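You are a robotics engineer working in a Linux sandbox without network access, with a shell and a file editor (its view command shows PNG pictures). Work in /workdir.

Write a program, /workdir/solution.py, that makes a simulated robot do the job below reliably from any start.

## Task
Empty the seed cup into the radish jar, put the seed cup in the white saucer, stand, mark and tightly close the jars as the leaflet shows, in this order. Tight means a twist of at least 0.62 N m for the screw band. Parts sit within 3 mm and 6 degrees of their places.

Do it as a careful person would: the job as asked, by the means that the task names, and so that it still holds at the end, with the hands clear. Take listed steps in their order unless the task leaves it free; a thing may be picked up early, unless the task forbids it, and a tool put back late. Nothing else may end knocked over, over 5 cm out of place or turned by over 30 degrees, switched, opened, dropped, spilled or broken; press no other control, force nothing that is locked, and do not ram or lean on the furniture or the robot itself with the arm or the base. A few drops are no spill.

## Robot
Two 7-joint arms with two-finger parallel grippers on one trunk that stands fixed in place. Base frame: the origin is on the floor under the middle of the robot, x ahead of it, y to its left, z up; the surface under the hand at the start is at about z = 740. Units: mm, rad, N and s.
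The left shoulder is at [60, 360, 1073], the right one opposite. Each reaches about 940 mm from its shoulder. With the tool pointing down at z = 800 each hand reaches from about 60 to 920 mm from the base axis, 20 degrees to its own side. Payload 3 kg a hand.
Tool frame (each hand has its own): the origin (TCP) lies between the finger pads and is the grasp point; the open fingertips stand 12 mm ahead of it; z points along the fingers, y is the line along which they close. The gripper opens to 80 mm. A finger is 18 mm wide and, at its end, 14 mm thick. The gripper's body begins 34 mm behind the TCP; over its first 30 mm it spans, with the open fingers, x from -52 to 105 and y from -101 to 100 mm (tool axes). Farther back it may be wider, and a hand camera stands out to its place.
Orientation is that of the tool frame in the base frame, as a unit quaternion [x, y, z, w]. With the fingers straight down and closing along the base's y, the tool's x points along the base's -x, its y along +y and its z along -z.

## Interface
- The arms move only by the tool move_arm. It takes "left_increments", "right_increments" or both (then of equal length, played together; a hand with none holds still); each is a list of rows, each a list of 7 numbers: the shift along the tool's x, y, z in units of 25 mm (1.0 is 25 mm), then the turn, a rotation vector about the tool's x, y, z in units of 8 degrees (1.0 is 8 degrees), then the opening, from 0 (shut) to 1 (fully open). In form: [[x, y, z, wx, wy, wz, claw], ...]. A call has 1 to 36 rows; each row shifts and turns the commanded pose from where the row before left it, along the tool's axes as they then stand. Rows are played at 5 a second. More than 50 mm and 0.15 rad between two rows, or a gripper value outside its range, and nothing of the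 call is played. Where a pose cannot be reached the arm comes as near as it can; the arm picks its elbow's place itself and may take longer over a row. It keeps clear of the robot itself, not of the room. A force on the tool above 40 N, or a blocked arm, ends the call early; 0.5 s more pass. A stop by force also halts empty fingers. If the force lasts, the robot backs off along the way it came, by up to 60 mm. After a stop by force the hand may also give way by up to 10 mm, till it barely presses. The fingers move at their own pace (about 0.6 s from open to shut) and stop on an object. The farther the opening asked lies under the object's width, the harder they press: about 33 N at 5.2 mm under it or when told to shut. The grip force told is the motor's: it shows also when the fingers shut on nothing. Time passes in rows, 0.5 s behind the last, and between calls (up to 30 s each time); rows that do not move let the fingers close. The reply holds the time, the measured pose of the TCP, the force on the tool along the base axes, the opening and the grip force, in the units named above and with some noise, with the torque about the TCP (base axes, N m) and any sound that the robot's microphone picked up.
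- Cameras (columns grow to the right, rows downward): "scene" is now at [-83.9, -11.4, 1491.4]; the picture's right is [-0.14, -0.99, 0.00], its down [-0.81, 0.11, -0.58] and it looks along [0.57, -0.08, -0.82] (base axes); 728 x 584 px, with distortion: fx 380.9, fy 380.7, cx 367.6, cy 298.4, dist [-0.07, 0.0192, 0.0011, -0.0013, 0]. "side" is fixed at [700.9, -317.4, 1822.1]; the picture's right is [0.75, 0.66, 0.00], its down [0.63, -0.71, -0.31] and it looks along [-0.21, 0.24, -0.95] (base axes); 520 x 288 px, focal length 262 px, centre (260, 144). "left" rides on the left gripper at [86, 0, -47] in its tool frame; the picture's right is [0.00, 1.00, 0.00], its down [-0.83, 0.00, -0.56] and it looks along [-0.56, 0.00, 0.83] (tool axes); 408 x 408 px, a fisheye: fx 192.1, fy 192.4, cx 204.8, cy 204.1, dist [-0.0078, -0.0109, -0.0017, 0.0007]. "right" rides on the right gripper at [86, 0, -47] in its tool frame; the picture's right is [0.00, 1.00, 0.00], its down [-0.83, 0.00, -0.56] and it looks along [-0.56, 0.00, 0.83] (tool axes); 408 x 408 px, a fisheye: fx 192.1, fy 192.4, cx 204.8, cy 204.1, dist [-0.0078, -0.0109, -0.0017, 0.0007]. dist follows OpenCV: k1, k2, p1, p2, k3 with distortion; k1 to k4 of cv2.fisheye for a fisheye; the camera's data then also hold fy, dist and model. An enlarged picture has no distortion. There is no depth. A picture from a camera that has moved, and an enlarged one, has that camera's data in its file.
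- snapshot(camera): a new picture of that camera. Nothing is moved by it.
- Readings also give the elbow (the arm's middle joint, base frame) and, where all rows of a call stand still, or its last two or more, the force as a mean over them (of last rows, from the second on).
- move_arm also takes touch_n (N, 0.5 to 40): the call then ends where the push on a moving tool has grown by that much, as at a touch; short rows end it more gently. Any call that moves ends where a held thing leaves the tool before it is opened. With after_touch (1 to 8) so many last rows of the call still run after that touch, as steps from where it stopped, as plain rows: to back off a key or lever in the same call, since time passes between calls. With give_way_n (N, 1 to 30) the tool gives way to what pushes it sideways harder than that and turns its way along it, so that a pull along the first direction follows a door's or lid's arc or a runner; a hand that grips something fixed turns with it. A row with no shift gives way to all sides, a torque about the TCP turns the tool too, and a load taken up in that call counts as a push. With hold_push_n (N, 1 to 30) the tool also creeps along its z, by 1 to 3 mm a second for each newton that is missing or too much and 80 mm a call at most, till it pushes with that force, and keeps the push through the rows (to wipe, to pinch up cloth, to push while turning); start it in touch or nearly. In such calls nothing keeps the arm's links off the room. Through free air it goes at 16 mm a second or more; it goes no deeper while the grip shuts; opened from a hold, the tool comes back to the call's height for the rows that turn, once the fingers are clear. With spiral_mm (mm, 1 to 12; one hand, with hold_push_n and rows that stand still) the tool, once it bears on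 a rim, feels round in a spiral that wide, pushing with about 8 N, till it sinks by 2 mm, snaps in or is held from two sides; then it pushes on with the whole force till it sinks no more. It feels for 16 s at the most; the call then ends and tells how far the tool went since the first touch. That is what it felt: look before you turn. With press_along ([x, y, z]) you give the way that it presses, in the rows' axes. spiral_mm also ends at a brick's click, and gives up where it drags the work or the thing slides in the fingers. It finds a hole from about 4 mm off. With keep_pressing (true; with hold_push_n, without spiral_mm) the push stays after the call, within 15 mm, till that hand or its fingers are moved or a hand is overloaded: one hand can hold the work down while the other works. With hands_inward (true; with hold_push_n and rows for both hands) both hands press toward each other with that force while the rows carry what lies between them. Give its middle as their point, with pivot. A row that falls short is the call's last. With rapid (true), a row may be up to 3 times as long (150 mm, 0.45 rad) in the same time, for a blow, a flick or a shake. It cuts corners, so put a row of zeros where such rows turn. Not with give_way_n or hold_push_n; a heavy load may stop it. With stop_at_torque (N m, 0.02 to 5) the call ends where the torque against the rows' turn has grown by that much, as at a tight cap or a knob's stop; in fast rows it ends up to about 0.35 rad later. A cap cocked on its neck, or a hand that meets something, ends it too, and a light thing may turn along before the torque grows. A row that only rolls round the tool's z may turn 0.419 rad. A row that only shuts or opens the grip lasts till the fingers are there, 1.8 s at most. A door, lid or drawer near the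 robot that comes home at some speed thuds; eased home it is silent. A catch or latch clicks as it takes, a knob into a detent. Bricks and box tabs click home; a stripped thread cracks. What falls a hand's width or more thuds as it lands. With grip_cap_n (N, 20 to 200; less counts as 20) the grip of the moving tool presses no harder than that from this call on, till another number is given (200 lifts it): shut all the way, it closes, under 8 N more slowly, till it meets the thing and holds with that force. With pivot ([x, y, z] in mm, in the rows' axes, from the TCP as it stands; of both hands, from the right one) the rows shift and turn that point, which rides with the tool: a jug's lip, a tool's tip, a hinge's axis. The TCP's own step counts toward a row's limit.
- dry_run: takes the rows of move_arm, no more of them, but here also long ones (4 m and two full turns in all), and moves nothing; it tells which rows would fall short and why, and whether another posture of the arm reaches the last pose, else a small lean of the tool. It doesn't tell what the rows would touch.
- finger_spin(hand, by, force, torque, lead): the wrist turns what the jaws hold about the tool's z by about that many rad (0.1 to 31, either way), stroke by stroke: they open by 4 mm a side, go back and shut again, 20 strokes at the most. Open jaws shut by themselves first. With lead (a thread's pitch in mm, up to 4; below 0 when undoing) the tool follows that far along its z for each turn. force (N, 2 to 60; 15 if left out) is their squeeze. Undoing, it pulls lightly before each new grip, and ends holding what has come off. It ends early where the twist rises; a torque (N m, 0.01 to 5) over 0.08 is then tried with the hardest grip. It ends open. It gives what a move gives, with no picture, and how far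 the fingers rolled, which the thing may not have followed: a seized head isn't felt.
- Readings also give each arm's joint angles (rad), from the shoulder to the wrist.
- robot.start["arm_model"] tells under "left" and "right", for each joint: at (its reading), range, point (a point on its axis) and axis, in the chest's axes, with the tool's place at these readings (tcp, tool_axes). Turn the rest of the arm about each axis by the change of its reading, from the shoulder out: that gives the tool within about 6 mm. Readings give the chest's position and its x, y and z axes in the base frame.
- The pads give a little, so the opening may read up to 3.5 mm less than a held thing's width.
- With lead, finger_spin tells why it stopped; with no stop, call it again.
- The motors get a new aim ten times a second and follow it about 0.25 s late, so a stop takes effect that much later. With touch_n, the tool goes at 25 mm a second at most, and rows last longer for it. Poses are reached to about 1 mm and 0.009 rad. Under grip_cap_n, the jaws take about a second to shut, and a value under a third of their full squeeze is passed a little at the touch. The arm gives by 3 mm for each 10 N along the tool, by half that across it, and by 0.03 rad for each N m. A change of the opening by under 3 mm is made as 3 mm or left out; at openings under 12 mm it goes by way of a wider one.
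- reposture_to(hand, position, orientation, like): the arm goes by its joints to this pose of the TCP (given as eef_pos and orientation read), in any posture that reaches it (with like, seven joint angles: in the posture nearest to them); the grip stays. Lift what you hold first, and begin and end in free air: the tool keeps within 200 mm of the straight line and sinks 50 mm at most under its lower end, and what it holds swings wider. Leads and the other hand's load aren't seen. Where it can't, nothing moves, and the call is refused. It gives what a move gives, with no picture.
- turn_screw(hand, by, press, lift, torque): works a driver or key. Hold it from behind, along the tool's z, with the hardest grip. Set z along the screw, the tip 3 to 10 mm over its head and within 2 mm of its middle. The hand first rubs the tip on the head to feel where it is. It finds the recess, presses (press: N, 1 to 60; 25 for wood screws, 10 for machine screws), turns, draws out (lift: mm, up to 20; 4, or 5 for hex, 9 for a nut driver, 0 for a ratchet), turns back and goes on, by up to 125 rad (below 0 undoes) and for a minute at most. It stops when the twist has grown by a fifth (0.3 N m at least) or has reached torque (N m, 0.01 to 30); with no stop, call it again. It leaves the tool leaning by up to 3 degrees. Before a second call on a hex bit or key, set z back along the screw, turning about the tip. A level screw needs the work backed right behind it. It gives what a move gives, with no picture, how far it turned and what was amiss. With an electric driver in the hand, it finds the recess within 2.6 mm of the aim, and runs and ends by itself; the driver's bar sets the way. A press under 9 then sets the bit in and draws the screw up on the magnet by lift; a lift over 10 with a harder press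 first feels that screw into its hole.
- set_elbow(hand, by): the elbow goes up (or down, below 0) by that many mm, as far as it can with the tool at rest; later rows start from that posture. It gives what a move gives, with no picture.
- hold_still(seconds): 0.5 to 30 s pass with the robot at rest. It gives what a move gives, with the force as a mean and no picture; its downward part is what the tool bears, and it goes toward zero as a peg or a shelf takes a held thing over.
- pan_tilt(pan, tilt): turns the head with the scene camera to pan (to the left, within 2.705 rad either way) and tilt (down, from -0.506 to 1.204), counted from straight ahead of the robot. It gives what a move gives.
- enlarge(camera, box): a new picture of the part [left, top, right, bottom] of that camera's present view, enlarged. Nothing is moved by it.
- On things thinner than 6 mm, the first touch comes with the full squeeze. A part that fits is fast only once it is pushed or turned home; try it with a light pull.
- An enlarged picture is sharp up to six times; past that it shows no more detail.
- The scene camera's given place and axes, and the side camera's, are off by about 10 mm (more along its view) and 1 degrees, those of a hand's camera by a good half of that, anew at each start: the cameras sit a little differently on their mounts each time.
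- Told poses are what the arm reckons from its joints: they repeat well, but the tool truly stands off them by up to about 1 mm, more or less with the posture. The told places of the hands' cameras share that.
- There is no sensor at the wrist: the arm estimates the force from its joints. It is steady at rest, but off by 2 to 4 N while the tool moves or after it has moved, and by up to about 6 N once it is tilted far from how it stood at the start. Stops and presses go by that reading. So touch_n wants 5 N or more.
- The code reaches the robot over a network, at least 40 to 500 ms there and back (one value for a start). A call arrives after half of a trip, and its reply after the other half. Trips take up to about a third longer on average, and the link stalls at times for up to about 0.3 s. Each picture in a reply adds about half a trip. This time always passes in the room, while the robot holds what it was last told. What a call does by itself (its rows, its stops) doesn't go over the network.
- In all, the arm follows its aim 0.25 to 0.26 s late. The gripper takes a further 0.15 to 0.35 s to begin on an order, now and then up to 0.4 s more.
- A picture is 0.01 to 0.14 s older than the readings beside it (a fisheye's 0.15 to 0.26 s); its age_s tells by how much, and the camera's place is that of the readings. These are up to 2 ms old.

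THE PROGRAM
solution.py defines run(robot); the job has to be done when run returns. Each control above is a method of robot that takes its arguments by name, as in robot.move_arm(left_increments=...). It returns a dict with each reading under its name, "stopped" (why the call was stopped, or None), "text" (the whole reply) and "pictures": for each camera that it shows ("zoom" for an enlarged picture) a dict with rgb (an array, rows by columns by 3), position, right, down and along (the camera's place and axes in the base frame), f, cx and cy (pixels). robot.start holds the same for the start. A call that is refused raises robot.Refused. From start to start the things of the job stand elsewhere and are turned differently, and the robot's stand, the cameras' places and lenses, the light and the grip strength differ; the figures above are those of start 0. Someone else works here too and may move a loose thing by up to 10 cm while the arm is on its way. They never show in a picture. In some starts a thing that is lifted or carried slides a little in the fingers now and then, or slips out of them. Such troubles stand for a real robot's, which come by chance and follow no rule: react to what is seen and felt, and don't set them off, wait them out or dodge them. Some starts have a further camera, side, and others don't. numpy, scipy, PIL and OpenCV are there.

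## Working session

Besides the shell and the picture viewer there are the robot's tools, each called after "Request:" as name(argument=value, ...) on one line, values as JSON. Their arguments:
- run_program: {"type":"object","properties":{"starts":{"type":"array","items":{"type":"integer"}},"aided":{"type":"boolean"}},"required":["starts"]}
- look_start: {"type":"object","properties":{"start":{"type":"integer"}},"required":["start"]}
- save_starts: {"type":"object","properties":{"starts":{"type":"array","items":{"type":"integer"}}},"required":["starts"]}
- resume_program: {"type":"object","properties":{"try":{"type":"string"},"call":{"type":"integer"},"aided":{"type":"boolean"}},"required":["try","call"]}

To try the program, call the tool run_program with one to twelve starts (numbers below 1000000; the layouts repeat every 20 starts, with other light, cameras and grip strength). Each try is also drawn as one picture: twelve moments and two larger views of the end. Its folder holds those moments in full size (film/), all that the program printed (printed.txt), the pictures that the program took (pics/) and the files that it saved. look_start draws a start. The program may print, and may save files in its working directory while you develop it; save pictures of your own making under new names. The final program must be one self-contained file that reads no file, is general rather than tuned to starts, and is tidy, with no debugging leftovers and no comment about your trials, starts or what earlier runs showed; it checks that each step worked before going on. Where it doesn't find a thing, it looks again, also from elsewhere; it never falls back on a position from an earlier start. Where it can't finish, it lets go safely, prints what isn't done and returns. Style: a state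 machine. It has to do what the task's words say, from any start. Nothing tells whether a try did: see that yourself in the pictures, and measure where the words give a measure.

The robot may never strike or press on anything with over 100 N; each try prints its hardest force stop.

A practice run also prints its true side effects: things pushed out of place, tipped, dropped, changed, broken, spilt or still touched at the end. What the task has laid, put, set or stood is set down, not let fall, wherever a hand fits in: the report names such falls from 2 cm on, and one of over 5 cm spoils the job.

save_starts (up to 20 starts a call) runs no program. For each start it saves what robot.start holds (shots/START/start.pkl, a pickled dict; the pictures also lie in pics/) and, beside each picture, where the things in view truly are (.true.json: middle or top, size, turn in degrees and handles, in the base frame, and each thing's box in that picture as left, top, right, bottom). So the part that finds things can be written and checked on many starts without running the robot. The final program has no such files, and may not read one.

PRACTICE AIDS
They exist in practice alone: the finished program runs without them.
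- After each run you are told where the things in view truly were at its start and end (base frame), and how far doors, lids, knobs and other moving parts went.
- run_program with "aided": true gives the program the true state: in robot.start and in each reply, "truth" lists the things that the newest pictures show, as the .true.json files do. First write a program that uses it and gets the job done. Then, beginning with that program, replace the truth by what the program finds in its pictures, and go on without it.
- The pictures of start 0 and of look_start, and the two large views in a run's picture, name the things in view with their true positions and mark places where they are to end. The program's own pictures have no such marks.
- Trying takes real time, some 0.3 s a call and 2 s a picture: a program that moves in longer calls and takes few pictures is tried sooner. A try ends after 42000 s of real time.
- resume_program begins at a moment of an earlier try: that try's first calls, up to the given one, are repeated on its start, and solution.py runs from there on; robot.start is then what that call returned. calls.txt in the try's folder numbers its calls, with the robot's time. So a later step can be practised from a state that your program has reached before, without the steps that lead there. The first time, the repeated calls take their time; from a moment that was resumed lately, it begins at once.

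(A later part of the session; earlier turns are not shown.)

```bash
cd /workdir; ls; wc -l src/*.py; cat src/80_job.py
```

```text
bak
build.py
dev
mont.py
pics
runs
sheet.py
shots
solution.py
src
start0
   87 src/10_head.py
  200 src/20_arm.py
  154 src/30_things.py
  228 src/40_see.py
   79 src/50_plan.py
  177 src/60_scene.py
  379 src/70_work.py
  664 src/80_job.py
 1968 total


# ---------------------------------------------------------------- the job

CUP_LEAN, MARKER_LEAN = -50.0, 34.0
# For taking a marker that lies flat: the hand's lean, the TCP's height, and its distance from the marker's foot.
PINCH_LEAN, PINCH_HEIGHT, PINCH_HANG = -50.0, 16.6, 45.0
BAND_SWING = 87.0  # how far a hand can lean over between taking a low thing and putting it down
# The cup's tilt, the height of its lip over the jar's rim, and how far the lip stays short of the jar's axis.
POUR = ((0, 46, 12), (22, 34, 11), (45, 22, 10), (62, 14, 10), (80, 8, 9), (105, 7, 7), (130, 6, 5))
SAUCER_FLOOR = 4.0
JAR_TOP = WELL_FLOOR + HEIGHT["jar"]
SCREEN_FOOT, BAND_LOOSE, BAND_HOME = JAR_TOP - 6, JAR_TOP - 5, JAR_TOP - 11
STROKE = 250.0  # how far the wrist turns a band in one go
# One hand holds a jar's band at the station while the other holds its body. Their fingers
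# close crosswise, so that the jar cannot work its way out of either.
STATION, HOLD, READY = pose((620, 0), 1085, 40), pose((619, 4), 997, -75, 90), pose((670, 400), 1100, -75)
TIGHT, SURELY_TIGHT, AMPLY_TIGHT, TWIST_NOISE = 0.62, 0.75, 0.95, 0.15  # N m
# Shifts and turns after which the stand still counts as being in its place.
STAND_LEEWAY = np.array([step for step in lattice(*2 * [np.arange(-42.0, 43, 10.5)], np.arange(-25.0, 26, 12.5))
                         if np.linalg.norm(step[:2]) <= 42])
TRIES = 8

# A state is due again when its thing has left its place. Later states need not wait for one that can be left out.
State = namedtuple("State", "name action thing can_be_left", defaults=[None, False])


def marker_yaw(holder):
    """The yaw at which the right hand faces a marker, or the stand's slots."""
    return wrap(holder.turn - 60) + 60


class Job(Worker):
    """A state machine. Each state does one step and checks it, and the first one that is due comes next.

    Trouble leads to a state that frees the hands and looks round.
    """

    def __init__(self, robot):
        super().__init__(robot)
        scene = self.scene
        self.band_offset = np.zeros(2)  # by how much the bands' seats lie beside their measured places
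        self.stand_start = None  # the stand as it was before it was first moved

        def each(name, action, things):
            return [State(name.format(seed), partial(action, seed), things.get(seed)) for seed in SEEDS]

        self.states = [State("find the things", self.look_round),
                       State("set up the left camera", partial(self.calibrate, self.left)),
                       State("empty the seed cup into the radish jar", self.empty_cup),
                       State("put the seed cup in the saucer", self.set_cup, scene.cup),
                       State("set up the right camera", partial(self.calibrate, self.right)),
                       State("bring the stand within reach", self.ready_stand),
                       *each("stand the {} jar", self.stand_jar, scene.jars),
                       *each("put a screen on the {} jar", self.fit_screen, scene.screens),
                       *each("put a band on the {} jar", self.fit_band, scene.bands),
                       *each("mark the {} jar", self.mark_jar, scene.markers),
                       *each("tighten the {} jar", self.tighten, {}),
                       State("put the stand back", self.return_stand, can_be_left=True),
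                       *each("put the {} jar back", self.stand_jar, {}),
                       *each("check the {} marker", self.check_marker, {}),
                       State("check the seed cup", self.set_cup),
                       State("take the hands away", self.park_both)]
        self.recovery = State("recover", self.recover)
        self.passed = set()

    def due(self):
        """The states that have not been passed, or whose thing has left its place since."""
        return [state for state in self.states if state not in self.passed or (state.thing and not state.thing.placed)]

    def run(self):
        state, failures = self.states[0], Counter()
        while state and failures[state] < TRIES:
            try:
                state.action()
                self.passed.add(state)
                state = first(due for due in self.due() if failures[due] < TRIES or not due.can_be_left)
            except (Trouble, self.robot.Refused) as trouble:
                print(f"Trying to {state.name}: {trouble}")
                failures[state] += 1
                state = self.recovery
        if self.due():
            self.give_up()
            print("Not done: " + "; ".join(state.name for state in self.due()))
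        else:
            print("Done.")

    def hand_for(self, thing):
        return self.left if thing.kind in ("jar", "cup") else self.right

    def hand_near(self, thing):
        return self.right if thing.xy[1] < -30 else self.left

    def sits(self, hand, thing):
        """Whether a thing has been put in its place and is seen to stand there."""
        return thing.placed and self.locate(hand, thing)

    def leave(self, hand, xy, foot):
        """Lets go of the load at its last place, and checks that it sits there."""
        thing = hand.held
        thing.placed = True
        self.let_go(hand, xy, foot)
        if not self.sits(hand, thing):
            raise Trouble(f"the {thing} does not sit right")

    # ------------------------------------------------------------ making room

    def shift(self, thing, helps):
        """Moves a jar or the cup to a free place at which the test holds; tells whether there is one."""
        hand, before = self.hand_for(thing), (thing.xy, thing.foot)
        if hand.held is not thing and not first(self.grasps(hand, thing, *self.postures(hand))):
            return False
        for xy in self.scene.free_places(thing, hand.side):
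            foot = self.scene.ground(xy, thing)
            thing.xy, thing.foot = xy, foot
            good = helps()
            thing.xy, thing.foot = before
            if good:
                self.fetch(hand, thing, *self.postures(hand))
                self.carry(hand, xy, foot, hand.yaws)
                self.let_go(hand, xy, foot)
                return True
        return False

    def pick(self, hand, thing, cost=0.0):
        """Takes a round thing from straight above. One that stands too awkwardly is first moved to a free place."""
        try:
            self.fetch(hand, thing, hand.yaws, cost=cost)
        except NoWay:
            self.fetch(hand, thing, *self.postures(hand))
            self.put_aside(hand)
            self.fetch(hand, thing, hand.yaws, cost=cost)

    def clear_round(self, thing):
        """Moves the nearest jar away from a thing."""
        def distance(jar):
            return np.linalg.norm(jar.xy - thing.xy)

        for jar in sorted(self.scene.jars.values(), key=distance):
            bare = self.scene.pile(jar.xy) == [jar]
            if jar is not thing and bare and distance(jar) < 170 and self.shift(jar, lambda: distance(jar) > 190):
                return
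        raise Trouble(f"there is no way to make room at the {thing}")

    # ------------------------------------------------------------ the seed cup

    def pours(self, hand, **options):
        """Ways that tip the cup over the radish jar, with its lip close over the mouth.

        While the cup is still nearly upright the hand may swing round it, to stay within reach.
        """
        jar, goals = self.scene.jars["radish"], []
        last, swings = (grid.ravel() for grid in np.meshgrid(hand.yaws, [0, 45, -45, 90, -90]))
        for tip, over, before in POUR:
            yaws = last + swings * max(1 - tip / 45, 0)
            lip = RADIUS["cup"] * heading(-tip) + (HEIGHT["cup"] - GRIP["cup"][0]) * heading(90 - tip)
            goals.append(pose(jar.xy + (before + lip[0]) * heading(yaws), jar.top + over - lip[1], yaws, CUP_LEAN + tip))
        return self.options(hand, *goals, without=[jar, self.scene.cup], opening=GRIP["cup"][1], height=CARRY + 15,
                            cost=abs(swings) / 90, **options)

    def cup_pick(self, to_pour=True):
        """A way to grip the cup from the side, from which it can then be poured."""
        hand = self.left
        for pick in islice(self.grasps(hand, self.scene.cup, hand.yaws, CUP_LEAN), 3):
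            if not to_pour or first(self.pours(hand, after=pick)):
                return pick
        return None

    def take_cup(self):
        hand, cup, jar = self.left, self.scene.cup, self.scene.jars["radish"]
        for _ in range(4):
            if self.cup_pick():
                self.locate(hand, jar)
                self.locate(hand, cup)
                self.look_round()
                for thing in (*self.scene.jars.values(), cup):
                    if not thing.measured:
                        self.locate(hand, thing)
            pick = self.cup_pick()
            if pick:
                return self.take(hand, cup, pick[0])
            if self.cup_pick(to_pour=False):
                self.shift(jar, self.cup_pick) or self.clear_round(jar)
            else:
                self.shift(cup, partial(self.cup_pick, to_pour=False)) or self.clear_round(cup)
        raise Trouble("there is no room to take the cup for pouring")

    def seed_left(self, hand):
        """The share of the upright cup's floor that shows dark specks."""
        middle, foot = hand.at[:2], hand.at[2] - hand.hang
        chart = Closeup(hand.look_at(middle, foot + HEIGHT["cup"], 30), middle, 20, 0.25)
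        red = cv2.GaussianBlur(chart.layer(foot + 2)[..., 0], (0, 0), 1.0)
        specks = cv2.morphologyEx(red, cv2.MORPH_BLACKHAT, np.ones((13, 13), np.uint8))
        return np.mean(specks[chart.near(middle, 12)] > 0.3)

    def check_cup(self, hand):
        """Makes sure that the cup's rim is where the grip should hold it."""
        rim = hand.at[2] - hand.hang + HEIGHT["cup"]
        score, xy, _, height = self.sight(hand, "cup", hand.at[:2], rim)
        if score < CLEAR_SCORE or np.linalg.norm(xy - hand.at[:2]) > 4.5 or abs(height - rim) > HEIGHT_DOUBT["cup"]:
            raise Trouble("the cup has slid in the fingers")

    def empty_cup(self):
        hand, jar = self.left, self.scene.jars["radish"]
        if hand.held is not self.scene.cup:
            self.take_cup()
        way = self.plan(hand, "pour", self.pours)
        hand.go(*way[1:4], step=20, turn=5)
        hand.rest(2)
        score, xy, _, _ = self.sight(hand, "jar", jar.xy, jar.top)
        if score < CLEAR_SCORE / 2 or np.linalg.norm(xy - jar.xy) > 5:
            raise Trouble("the radish jar is not under the cup")
        for _ in range(3):
            self.check_cup(hand)
            hand.go(*way[4:6], turn=5)
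            hand.go(*way[6:], turn=1.5)
            hand.rest(8)
            hand.go(*way[-2:2:-1], turn=7)
            hand.rest(2)
            if self.seed_left(hand) < 0.03:
                return
        raise Trouble("seed is left in the cup")

    def cup_in_saucer(self):
        hand, saucer, cup = self.left, self.scene.saucer, self.scene.cup
        if not self.sits(hand, cup):
            return False
        score, middle, _, _ = self.sight(hand, "saucer", cup.xy, saucer.top, within=15.0)
        return score > CLEAR_SCORE and np.linalg.norm(cup.xy - middle) < 2.3

    def set_cup(self):
        hand, saucer, cup = self.left, self.scene.saucer, self.scene.cup
        if self.cup_in_saucer():
            return

        def reachable(lean):
            return first(self.seats(hand, saucer.xy, saucer.foot + SAUCER_FLOOR, hand.yaws, lean, hang=GRIP["cup"][0],
                                    without=[cup], opening=GRIP["cup"][1] + SPARE))

        def from_above():
            return first(self.grasps(hand, cup, hand.yaws))

        if not hand.held and not from_above():
            self.fetch(hand, cup, hand.yaws, CUP_LEAN)
        if hand.held and not reachable(hand.origin[4]):
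            self.shift(cup, from_above)
        while not hand.held and not reachable(0.0):
            self.clear_round(saucer)
        self.fetch(hand, cup, hand.yaws)
        self.locate(hand, saucer)
        self.carry(hand, saucer.xy, saucer.foot + SAUCER_FLOOR, hand.yaws, onto=saucer)
        cup.placed = saucer.placed = True
        self.let_go(hand, saucer.xy, saucer.foot + SAUCER_FLOOR)
        if not self.cup_in_saucer():
            raise Trouble("the cup is not in the middle of the saucer")

    # ------------------------------------------------------------ the stand and the jars

    def locate_stand(self):
        """Measures the stand's place, and makes sure on which side of the wells its slots are."""
        stand = self.scene.stand
        hand = self.hand_near(stand)
        self.hover(hand, stand.xy, STAND_TOP + 150)
        view, within = hand.look_at(stand.xy, STAND_TOP, 160), 15 + 2 * self.scene.doubt(stand)
        fits = [Closeup(view, middle, 180, 0.8).fit(STAND_TOP, STAND_VIEW, turn, within)
                for middle, turn in ((stand.xy, stand.turn), (stand.spot(28, 0), stand.turn + 180))]
        score, xy, turn, _ = max(fits, key=lambda fit: fit[0])
        if score < 0.5:
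            raise Trouble("the stand is not seen where it was")
        stand.turn = wrap(turn)
        self.scene.correct(stand, xy)
        for seed, marker in self.scene.markers.items():
            if marker.placed:
                marker.xy, marker.turn = stand.slot(seed), stand.turn

    @staticmethod
    def reach(hand, stand):
        """How far the arm has to stretch for the wells, with its fingers straight down."""
        return hand.arm.stretch(pose(stand.wells(), JAR_TOP, 0)).max()

    def workable(self, stand):
        """Whether both hands can do their work with the stand in this place and the jars in it."""
        scene, hand = self.scene, self.right
        wells = stand.wells()
        if max(self.reach(self.left, stand), self.reach(hand, stand)) > 692 or abs(stand.turn) > 95:
            return False
        blocks = scene.blocks(scene.stand, *scene.parts) + stand.blocks()
        spins = pose(wells[:, None], JAR_TOP - 8, np.arange(0, 360, 30))
        if hand_room(spins, hand_shape(70), blocks).min() < 12:
            return False
        blocks += [(*well, 0, 0, 0, RADIUS["jar"], BAND_HOME + HEIGHT["band"]) for well in wells]
        hang, _, opening, _ = GRIP["marker"]
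        picks = np.array([pose(marker.xy, marker.foot + hang, marker.turn, MARKER_LEAN) for marker in scene.markers.values()])
        if hand_room(picks, hand_shape(opening + 16), blocks).min() < 8:
            return False
        puts = [pose(stand.slot(seed), WELL_FLOOR + hang, marker_yaw(stand) + error, MARKER_LEAN)
                for seed in SEEDS for error in (-3, 3)]
< truncated lines 320-385 >
...  self.look_round()
            for jar in sorted(self.scene.jars.values(), key=lambda jar: jar.xy[1]):
                if jar.xy[1] < 200 and not first(self.work_places()):
                    self.shift(jar, lambda: jar.xy[1] > 250)
            self.move_stand(self.work_places())

    def wait_aside(self, jar):
        """Stands a closed jar where it is clear of the stand's way back, and within both hands' reach if that can be."""
        end = first(self.end_places())
        if not end:
            raise NoWay("the stand's first place is not free")
        places = [xy for xy in self.scene.free_places(jar, self.right.side)
                  if all(np.linalg.norm(xy - stand.xy) > 195 for stand in (self.scene.stand, end))]
        self.pick(self.right, jar)
        self.put_aside(self.right, sorted(places, key=lambda xy: self.left.arm.stretch(pose(xy, JAR_TOP, 0)) > 660))
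        jar.placed = True
        self.locate(self.right, jar)

    def return_stand(self):
        """Takes a stand that had to be moved far back to where it was."""
        jars = self.scene.jars.values()
        if not self.scene.stand.measured:
            self.locate_stand()
        if self.astray():
            for jar in jars:
                if jar.foot == WELL_FLOOR:
                    self.wait_aside(jar)
            self.locate_stand()
            self.move_stand(self.end_places())

    def stand_jar(self, seed):
        stand, jar = self.scene.stand, self.scene.jars[seed]
        if not stand.measured:
            self.ready_stand() if jar.kind == "jar" else self.locate_stand()
        too_far = self.reach(self.right, stand) > max(self.reach(self.left, stand), 700)
        hand = self.left if too_far else self.hand_for(jar)
        jar.placed = not hand.held and jar.foot == WELL_FLOOR and np.linalg.norm(jar.xy - stand.well(seed)) < 20
        if self.sits(hand, jar):
            return
        hang, _, opening, _ = GRIP[jar.kind]
        leans = [lean for lean in LEANS
                 if first(self.seats(hand, stand.well(seed), WELL_FLOOR, hand.yaws, lean, hang=hang, opening=opening,
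                                     without=[jar], after=([hand.home], ELBOW_UP), height=carry_height(hang)))]
        self.fetch(hand, jar, *self.postures(hand, leans or LEANS))
        xy, _, _ = self.measure(hand, "well", stand.well(seed), STAND_TOP, within=12)
        self.carry(hand, xy, WELL_FLOOR, hand.yaws, play=1.8, depth=WELL_DEPTH)
        stand.placed = True
        self.leave(hand, xy, WELL_FLOOR)

    # ------------------------------------------------------------ screens, bands and markers

    def fit_screen(self, seed):
        hand, jar, screen = self.right, self.scene.jars[seed], self.scene.screens[seed]
        if self.sits(hand, screen):
            return
        self.pick(hand, screen)
        self.locate(hand, jar)
        self.carry(hand, jar.xy, SCREEN_FOOT, hand.yaws, slack=4.0, play=1.2, depth=JAR_TOP - SCREEN_FOOT)
        self.leave(hand, jar.xy, SCREEN_FOOT)

    @staticmethod
    def stroke(hand, band):
        """Turns the gripped band on under a light push and winds the hand back; tells whether it has come down."""
        hand.roll(5, rate=1, hold_push_n=9)
        before = hand.at[2]
        hand.roll(STROKE - 5, hold_push_n=9)
        after = hand.at[2]
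        band.foot = max(after + 0.5 - GRIP["band"][0], BAND_HOME)
        hand.jaws(GRIP["band"][2])
        hand.go(at_height(hand.goal, band.top + 27), step=15)
        hand.roll(-STROKE)
        return before - after > 0.8

    def fit_band(self, seed):
        """Sets a band on and turns it down its thread until the jar turns along."""
        hand, screen, band = self.right, self.scene.screens[seed], self.scene.bands[seed]
        wound = bearing(screen.xy - hand.arm.points[1, :2]) + 180
        if band.placed:
            self.locate(hand, band, wound)
            hand.opening = GRIP["band"][2]
            self.approach(hand, self.plan(hand, "the band", self.grasps, band, wound))
        else:
            self.pick(hand, band)
            self.locate(hand, screen, wound)
            self.carry(hand, screen.xy + self.band_offset, BAND_LOOSE, wound, slack=3.0, play=1.0,
                       depth=screen.top - BAND_LOOSE)
            self.band_offset += 0.6 * (hand.at[:2] - screen.xy - self.band_offset)
            hand.unload().rests_at(hand.at[:2], BAND_LOOSE)
            band.placed = True
            self.stroke(hand, band)
        for _ in range(4):
            hand.trim(pose(band.xy, band.top + 22, wound))
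            hand.go(pose(band.xy, band.foot + GRIP["band"][0], wound), step=5, touch_n=8)
            hand.jaws(0, grip_cap_n=200)
            self.check_gap(hand, GRIP["band"][1], band)
            if not self.stroke(hand, band):
                break
        band.foot = BAND_HOME
        if not self.locate(hand, band, wound):
            raise Trouble("the band is not down on the jar")
        self.scene.close(seed)

    def mark_jar(self, seed):
        hand, stand, marker = self.right, self.scene.stand, self.scene.markers[seed]
        xy, top = stand.slot(seed), WELL_FLOOR + HEIGHT["marker"]
        self.hover(hand, xy, top)
        if self.sight(hand, "marker", xy, top, stand.turn)[0] > FAINT_SCORE["marker"] and not hand.held:
            marker.xy, marker.foot, marker.turn, marker.placed = xy, WELL_FLOOR, stand.turn, True
            if self.sits(hand, marker):
                return
        else:
            xy, _, _ = self.measure(hand, "slot", xy, STAND_TOP, stand.turn, within=8)
        self.fetch(hand, marker, np.array([0.0, 180.0]), MARKER_LEAN)
        self.carry(hand, xy, WELL_FLOOR, marker_yaw(stand), play=1.2, depth=WELL_DEPTH, margin=2.0)
        marker.turn = stand.turn
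        self.leave(hand, xy, WELL_FLOOR)

    def check_marker(self, seed):
        marker = self.scene.markers[seed]
        marker.placed = self.locate(self.hand_near(marker), marker)

    # ------------------------------------------------------------ tightening

    def twist(self):
        """Twists the band against the other hand's hold, and gives the greatest twist that both hands felt."""
        top, holder = self.right, self.left

        def felt(step):
            top.roll(step)
            holder.read(top.reply)
            return (top.moment[2] - holder.moment[2]) / 2

        top.roll(3)  # the wrist's own friction now acts as it will in the twist
        slack, twists = np.mean([felt(0.5) for _ in range(5)]), [0.0]
        holder.jaws(0, grip_cap_n=200)
        holder.rest()
        self.check_gap(holder, 56.5, "jar")
        while len(twists) < 25 and twists[-1] < AMPLY_TIGHT and top.holds():
            twists.append(felt(2) - slack)
        return max(np.convolve(twists, [0.5, 0.5]).max(), max(twists) - TWIST_NOISE)

    def hand_back(self):
        """Leaves the jar to the right hand alone, once that is sure to hold it."""
        top, holder = self.right, self.left
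        for lower in (0, 7, 14):
            if not top.holds() and holder.opening == 0:
                top.jaws(80)
                top.trim(at_height(STATION, STATION[2] - lower))
                top.jaws(0)
        holder.jaws(80)
        top.trim(at_height(STATION, top.goal[2]))

    def hold_and_twist(self):
        """Holds the jar at the station with the left hand while the right one twists, with new holds if need be."""
        holder, greatest = self.left, 0.0
        before, close = (pose(HOLD[:2] - distance * heading(HOLD[3]), *HOLD[2:]) for distance in (90, 45))
        holder.opening = 80
        holder.go(READY, before, step=48, turn=8.3)
        try:
            holder.trim(close)
            if holder.move(HOLD, step=5, touch_n=8):
                raise Trouble("something is in the way of the fingers at the jar")
            for _ in range(3):
                try:
                    greatest = max(greatest, self.twist())
                finally:
                    self.hand_back()
                if greatest > SURELY_TIGHT:
                    break
            return greatest
        finally:
            holder.go(before, step=25)
            holder.go(READY, step=48, turn=8.3)

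    def tighten(self, seed):
        """Lifts the jar by its band and twists that tight."""
        hand, jar = self.right, self.scene.jars[seed]
        self.pick(hand, jar, cost=abs(hand.yaws - STATION[3]) / 60)
        self.travel(hand, self.plan(hand, "the other hand", self.options, STATION)[1:])
        hand.trim(STATION)
        self.check_gap(hand, hand.width, jar)
        twist = self.hold_and_twist()
        if twist < TIGHT:
            raise Trouble(f"the twist was only {twist:.2f} N m")
        print(f"The {seed} jar's band took {twist:.2f} N m.")
        if self.astray() and self.end_places():
            self.wait_aside(jar)

    # ------------------------------------------------------------ things that have fallen over

    def swings(self, hand, thing, fallen, yaws, lean, swing, rise):
        """Ways to a fallen thing and on to a free place, where the hand leans on by the swing and ends this much higher."""
        hang, _, opening, _ = GRIP[fallen.kind]
        hang = max(hang, band_middle(fallen.tilt))
        for pick in islice(self.grasps(hand, fallen, yaws, lean, hang=hang, without=[thing], margin=2.5), 2):
            for xy in self.scene.free_places(thing, hand.side)[::3]:
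                for way, _ in self.seats(hand, xy, self.scene.ground(xy, thing), hand.yaws, lean + swing, hang=hang + rise,
                                         after=pick, without=[thing], opening=opening, height=CARRY + hang + rise):
                    yield pick[0], way

    def ways_up(self, hand, thing, fallen):
        """Ways that stand a jar up, that swing a band upright or else onto its edge, or that pinch a marker's top."""
        rounds = np.arange(-720, 721, 360)
        if thing.kind == "marker":
            for pinch, _ in self.grasps(hand, fallen, fallen.turn + rounds, PINCH_LEAN, fallen.spot(PINCH_HANG - PLATE_MIDDLE, 0),
                                        PINCH_HEIGHT, without=[thing], margin=3.0):
                yield pinch, None
        elif thing.kind == "band":
            swing = min(fallen.tilt - 15, BAND_SWING)
            middle, then = band_middle(fallen.tilt), band_middle(fallen.tilt - swing)
            rise = then - middle - max(GRIP[fallen.kind][0] - middle, 0) * (1 - heading(swing)[0])
            turns = np.arange(0, 360, 30) if fallen.tilt == 180 else np.array([fallen.turn])
            for sense, lean in product((1, -1), (-14, 0, -28, 15, -42, 30, -57)):
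                if -57 <= lean + sense * swing <= 30:
                    yaws = np.add.outer(turns + 90 - 90 * sense, rounds).ravel()
                    yield from self.swings(hand, thing, fallen, yaws, lean, sense * swing, rise)
        else:
            for lean in (15, 0):
                yield from self.swings(hand, thing, fallen, fallen.turn + 180 + rounds, lean, -90, LABEL_MIDDLE - GRIP[fallen.kind][0])

    def stand_up(self, hand, thing, fallen, pick, way):
        """Follows one of the ways up. A marker goes straight into its slot."""
        self.take(hand, fallen, pick)
        if thing.kind == "marker":
            hand.held, hand.hang, hand.ahead, hand.origin[4] = thing, PINCH_HANG, hand.hang - 2, PINCH_LEAN + 90
            return self.mark_jar(thing.seed)
        xy, foot = way[-1, :2], self.scene.ground(way[-1, :2], thing)
        hand.held, hand.hang, hand.origin[4], thing.returned = thing, way[-1, 2] - foot, way[-1, 4], True
        thing.tips_to = way[-1, 3] + 180 * (way[-1, 4] < pick[-1, 4])
        self.approach(hand, way)
        self.lower(hand, way)
        self.let_go(hand, xy, foot)

    def lay_ready(self, hand, thing, fallen):
        """Lays a fallen thing on a free place, turned so that there is a way up; tells whether it can."""
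        for lean in (0, -14, 15, -28, 30):
            for pick, way in self.swings(hand, thing, fallen, fallen.turn + np.arange(-720, 721, 180), lean, 0, 0):
                flat = Thing(fallen.kind, way[-1, :2], fallen.turn + way[-1, 3] - pick[-1, 3])
                flat.foot, flat.tilt = self.scene.ground(flat.xy, flat), fallen.tilt
                if self.scene.free(flat.spot(-45, 0), thing) > 35 and first(self.ways_up(hand, thing, flat)):
                    self.take(hand, fallen, pick)
                    self.carry(hand, flat.xy, flat.foot, way[-1, 3], hang=max(hand.hang, 15), without=[thing])
                    self.let_go(hand, flat.xy, flat.foot)
                    thing.xy, thing.foot, thing.tips_to = flat.xy, flat.foot, flat.turn
                    return True
        return False

    def pick_up(self, thing):
        """Looks once more for a thing that was missed. If it has fallen over, it is stood up step by step."""
        hand = self.hand_for(thing)
        for _ in range(TRIES):
            with suppress(Missing, NoWay):
                return self.locate(hand, thing)
            fallen = (self.find_band if thing.kind == "band" else self.find_fallen)(hand, thing)
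            if not fallen:
                break
            thing.rests_at(fallen.xy, fallen.foot)
            if thing.kind != "band" or fallen.tilt > 15:
                self.park(hand, ELBOW_UP)
                ways = first(self.ways_up(hand, thing, fallen))
                if ways:
                    self.stand_up(hand, thing, fallen, *ways)
                elif not self.lay_ready(hand, thing, fallen):
                    self.clear_round(thing)

    # ------------------------------------------------------------ trouble

    def free_hands(self):
        """Forgets a load that is lost, puts back one that is held, and opens the fingers."""
        for hand in self.hands:
            hand.rest()
            if hand.held and not hand.holds():
                hand.unload().measured = False
            if hand.held:
                self.put_back(hand)
            elif hand.opening == 0:
                hand.jaws(min(hand.gap + SPARE, 80))

    def recover(self):
        self.free_hands()
        self.look_round()
        for thing in self.scene.parts:
            if thing.absent and thing.kind != "screen":
                self.pick_up(thing)

    def set_down(self, hand):
        """Lowers a load where it came from till it touches, and lets go."""
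        if hand.held:
            self.travel(hand, routes(hand.goal, hand.origin, height=CARRY + hand.hang)[0, 1:3])
            hand.move(at_height(hand.origin, hand.origin[2] - 10), step=4, touch_n=7)
            self.let_go(hand, hand.held.xy, hand.held.foot)

    def give_up(self):
        for action in (self.free_hands, *(partial(self.set_down, hand) for hand in self.hands), self.park_both):
            try:
                action()
            except (Trouble, self.robot.Refused) as trouble:
                print(f"Trying to let go: {trouble}")


def run(robot):
    Job(robot).run()
```

```bash
cd /workdir; sed -n 300,400p src/80_job.py
```

```text
                   for posture in (ELBOW_UP, ELBOW_OUT))

    def astray(self):
        """Whether the stand is farther from its first place than it may end."""
        stand, start = self.scene.stand, self.stand_start or self.scene.stand
        return np.linalg.norm(stand.xy - start.xy) > 47 or abs(wrap(stand.turn - start.turn)) > 28

    def stand_places(self, anywhere):
        """Free places for the stand at which it may end, and then maybe others; the nearest first."""
        scene, start = self.scene, self.stand_start or self.scene.stand
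        groups = [[*start.xy, start.turn] + STAND_LEEWAY]
        if anywhere:
            groups.append(lattice(np.arange(520, 760, 15.0), np.arange(-90, 106, 15.0), np.arange(-90, 91, 15.0)))
        for spots in groups:
            cost = np.linalg.norm(spots[:, :2] - start.xy, axis=1) + abs(wrap(spots[:, 2] - start.turn))
            for x, y, turn in spots[np.argsort(cost + anywhere * abs(wrap(spots[:, 2])) / 2)]:
                edge = laid(box(*STAND_HALF), (x, y), turn)[0][::8]
                if scene.free(np.vstack([edge, edge / 2 + (x / 2, y / 2)]), *scene.on_stand()).min() > 12:
                    yield Thing("stand", (x, y), wrap(turn))

    def work_places(self):
        return filter(self.workable, self.stand_places(anywhere=True))

    def end_places(self):
        """Places at which the stand may end, the ones whose wells are within easy reach first."""
        def strain(place):
            return max(min(self.reach(self.right, place), self.reach(self.left, place) + 15), 675)

        return sorted(self.stand_places(anywhere=False), key=strain)

    def stand_moves(self, places):
        """Hands, their ways to the web between two wells and on, and the places at which that leaves the stand."""
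        stand = self.scene.stand
        hang, _, opening, _ = GRIP["stand"]
        for place in islice(places, 12):
            for hand, left in product(self.hands, (43, -43)):
                for pick in self.grasps(hand, stand, stand.turn + np.arange(-360, 361, 180), xy=stand.spot(14, left)):
                    yaws = pick[0][-1, 3] + wrap(place.turn - stand.turn) + np.array([-360, 0, 360])
                    for way, _ in self.seats(hand, place.spot(14, left), TABLE, yaws, hang=hang, after=pick,
                                             without=self.scene.on_stand(), opening=opening):
                        yield hand, pick[0], way, place

    def move_stand(self, places):
        """Carries the stand, whose wells are empty, to one of these places."""
        stand = self.scene.stand
        self.park_both()
        move = first(self.stand_moves(places))
        if not move:
            raise NoWay("there is no way to move the stand")
        hand, pick, way, place = move
        self.take(hand, stand, pick)
        self.stand_start = self.stand_start or copy.copy(stand)
        self.approach(hand, way)
        self.lower(hand, way)
        stand.turn = place.turn
        self.let_go(hand, place.xy, TABLE)
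        self.locate_stand()
        if np.linalg.norm(stand.xy - place.xy) > 4.5 or abs(wrap(stand.turn - place.turn)) > 2.5:
            raise Trouble("the stand has not come to its place")

    def ready_stand(self):
        self.locate_stand()
        if not self.workable(self.scene.stand):
            self.look_round()
            for jar in sorted(self.scene.jars.values(), key=lambda jar: jar.xy[1]):
                if jar.xy[1] < 200 and not first(self.work_places()):
                    self.shift(jar, lambda: jar.xy[1] > 250)
            self.move_stand(self.work_places())

    def wait_aside(self, jar):
        """Stands a closed jar where it is clear of the stand's way back, and within both hands' reach if that can be."""
        end = first(self.end_places())
        if not end:
            raise NoWay("the stand's first place is not free")
        places = [xy for xy in self.scene.free_places(jar, self.right.side)
                  if all(np.linalg.norm(xy - stand.xy) > 195 for stand in (self.scene.stand, end))]
        self.pick(self.right, jar)
        self.put_aside(self.right, sorted(places, key=lambda xy: self.left.arm.stretch(pose(xy, JAR_TOP, 0)) > 660))
        jar.placed = True
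        self.locate(self.right, jar)

    def return_stand(self):
        """Takes a stand that had to be moved far back to where it was."""
        jars = self.scene.jars.values()
        if not self.scene.stand.measured:
            self.locate_stand()
        if self.astray():
            for jar in jars:
                if jar.foot == WELL_FLOOR:
                    self.wait_aside(jar)
            self.locate_stand()
            self.move_stand(self.end_places())

    def stand_jar(self, seed):
        stand, jar = self.scene.stand, self.scene.jars[seed]
        if not stand.measured:
            self.ready_stand() if jar.kind == "jar" else self.locate_stand()
        too_far = self.reach(self.right, stand) > max(self.reach(self.left, stand), 700)
        hand = self.left if too_far else self.hand_for(jar)
        jar.placed = not hand.held and jar.foot == WELL_FLOOR and np.linalg.norm(jar.xy - stand.well(seed)) < 20
        if self.sits(hand, jar):
```

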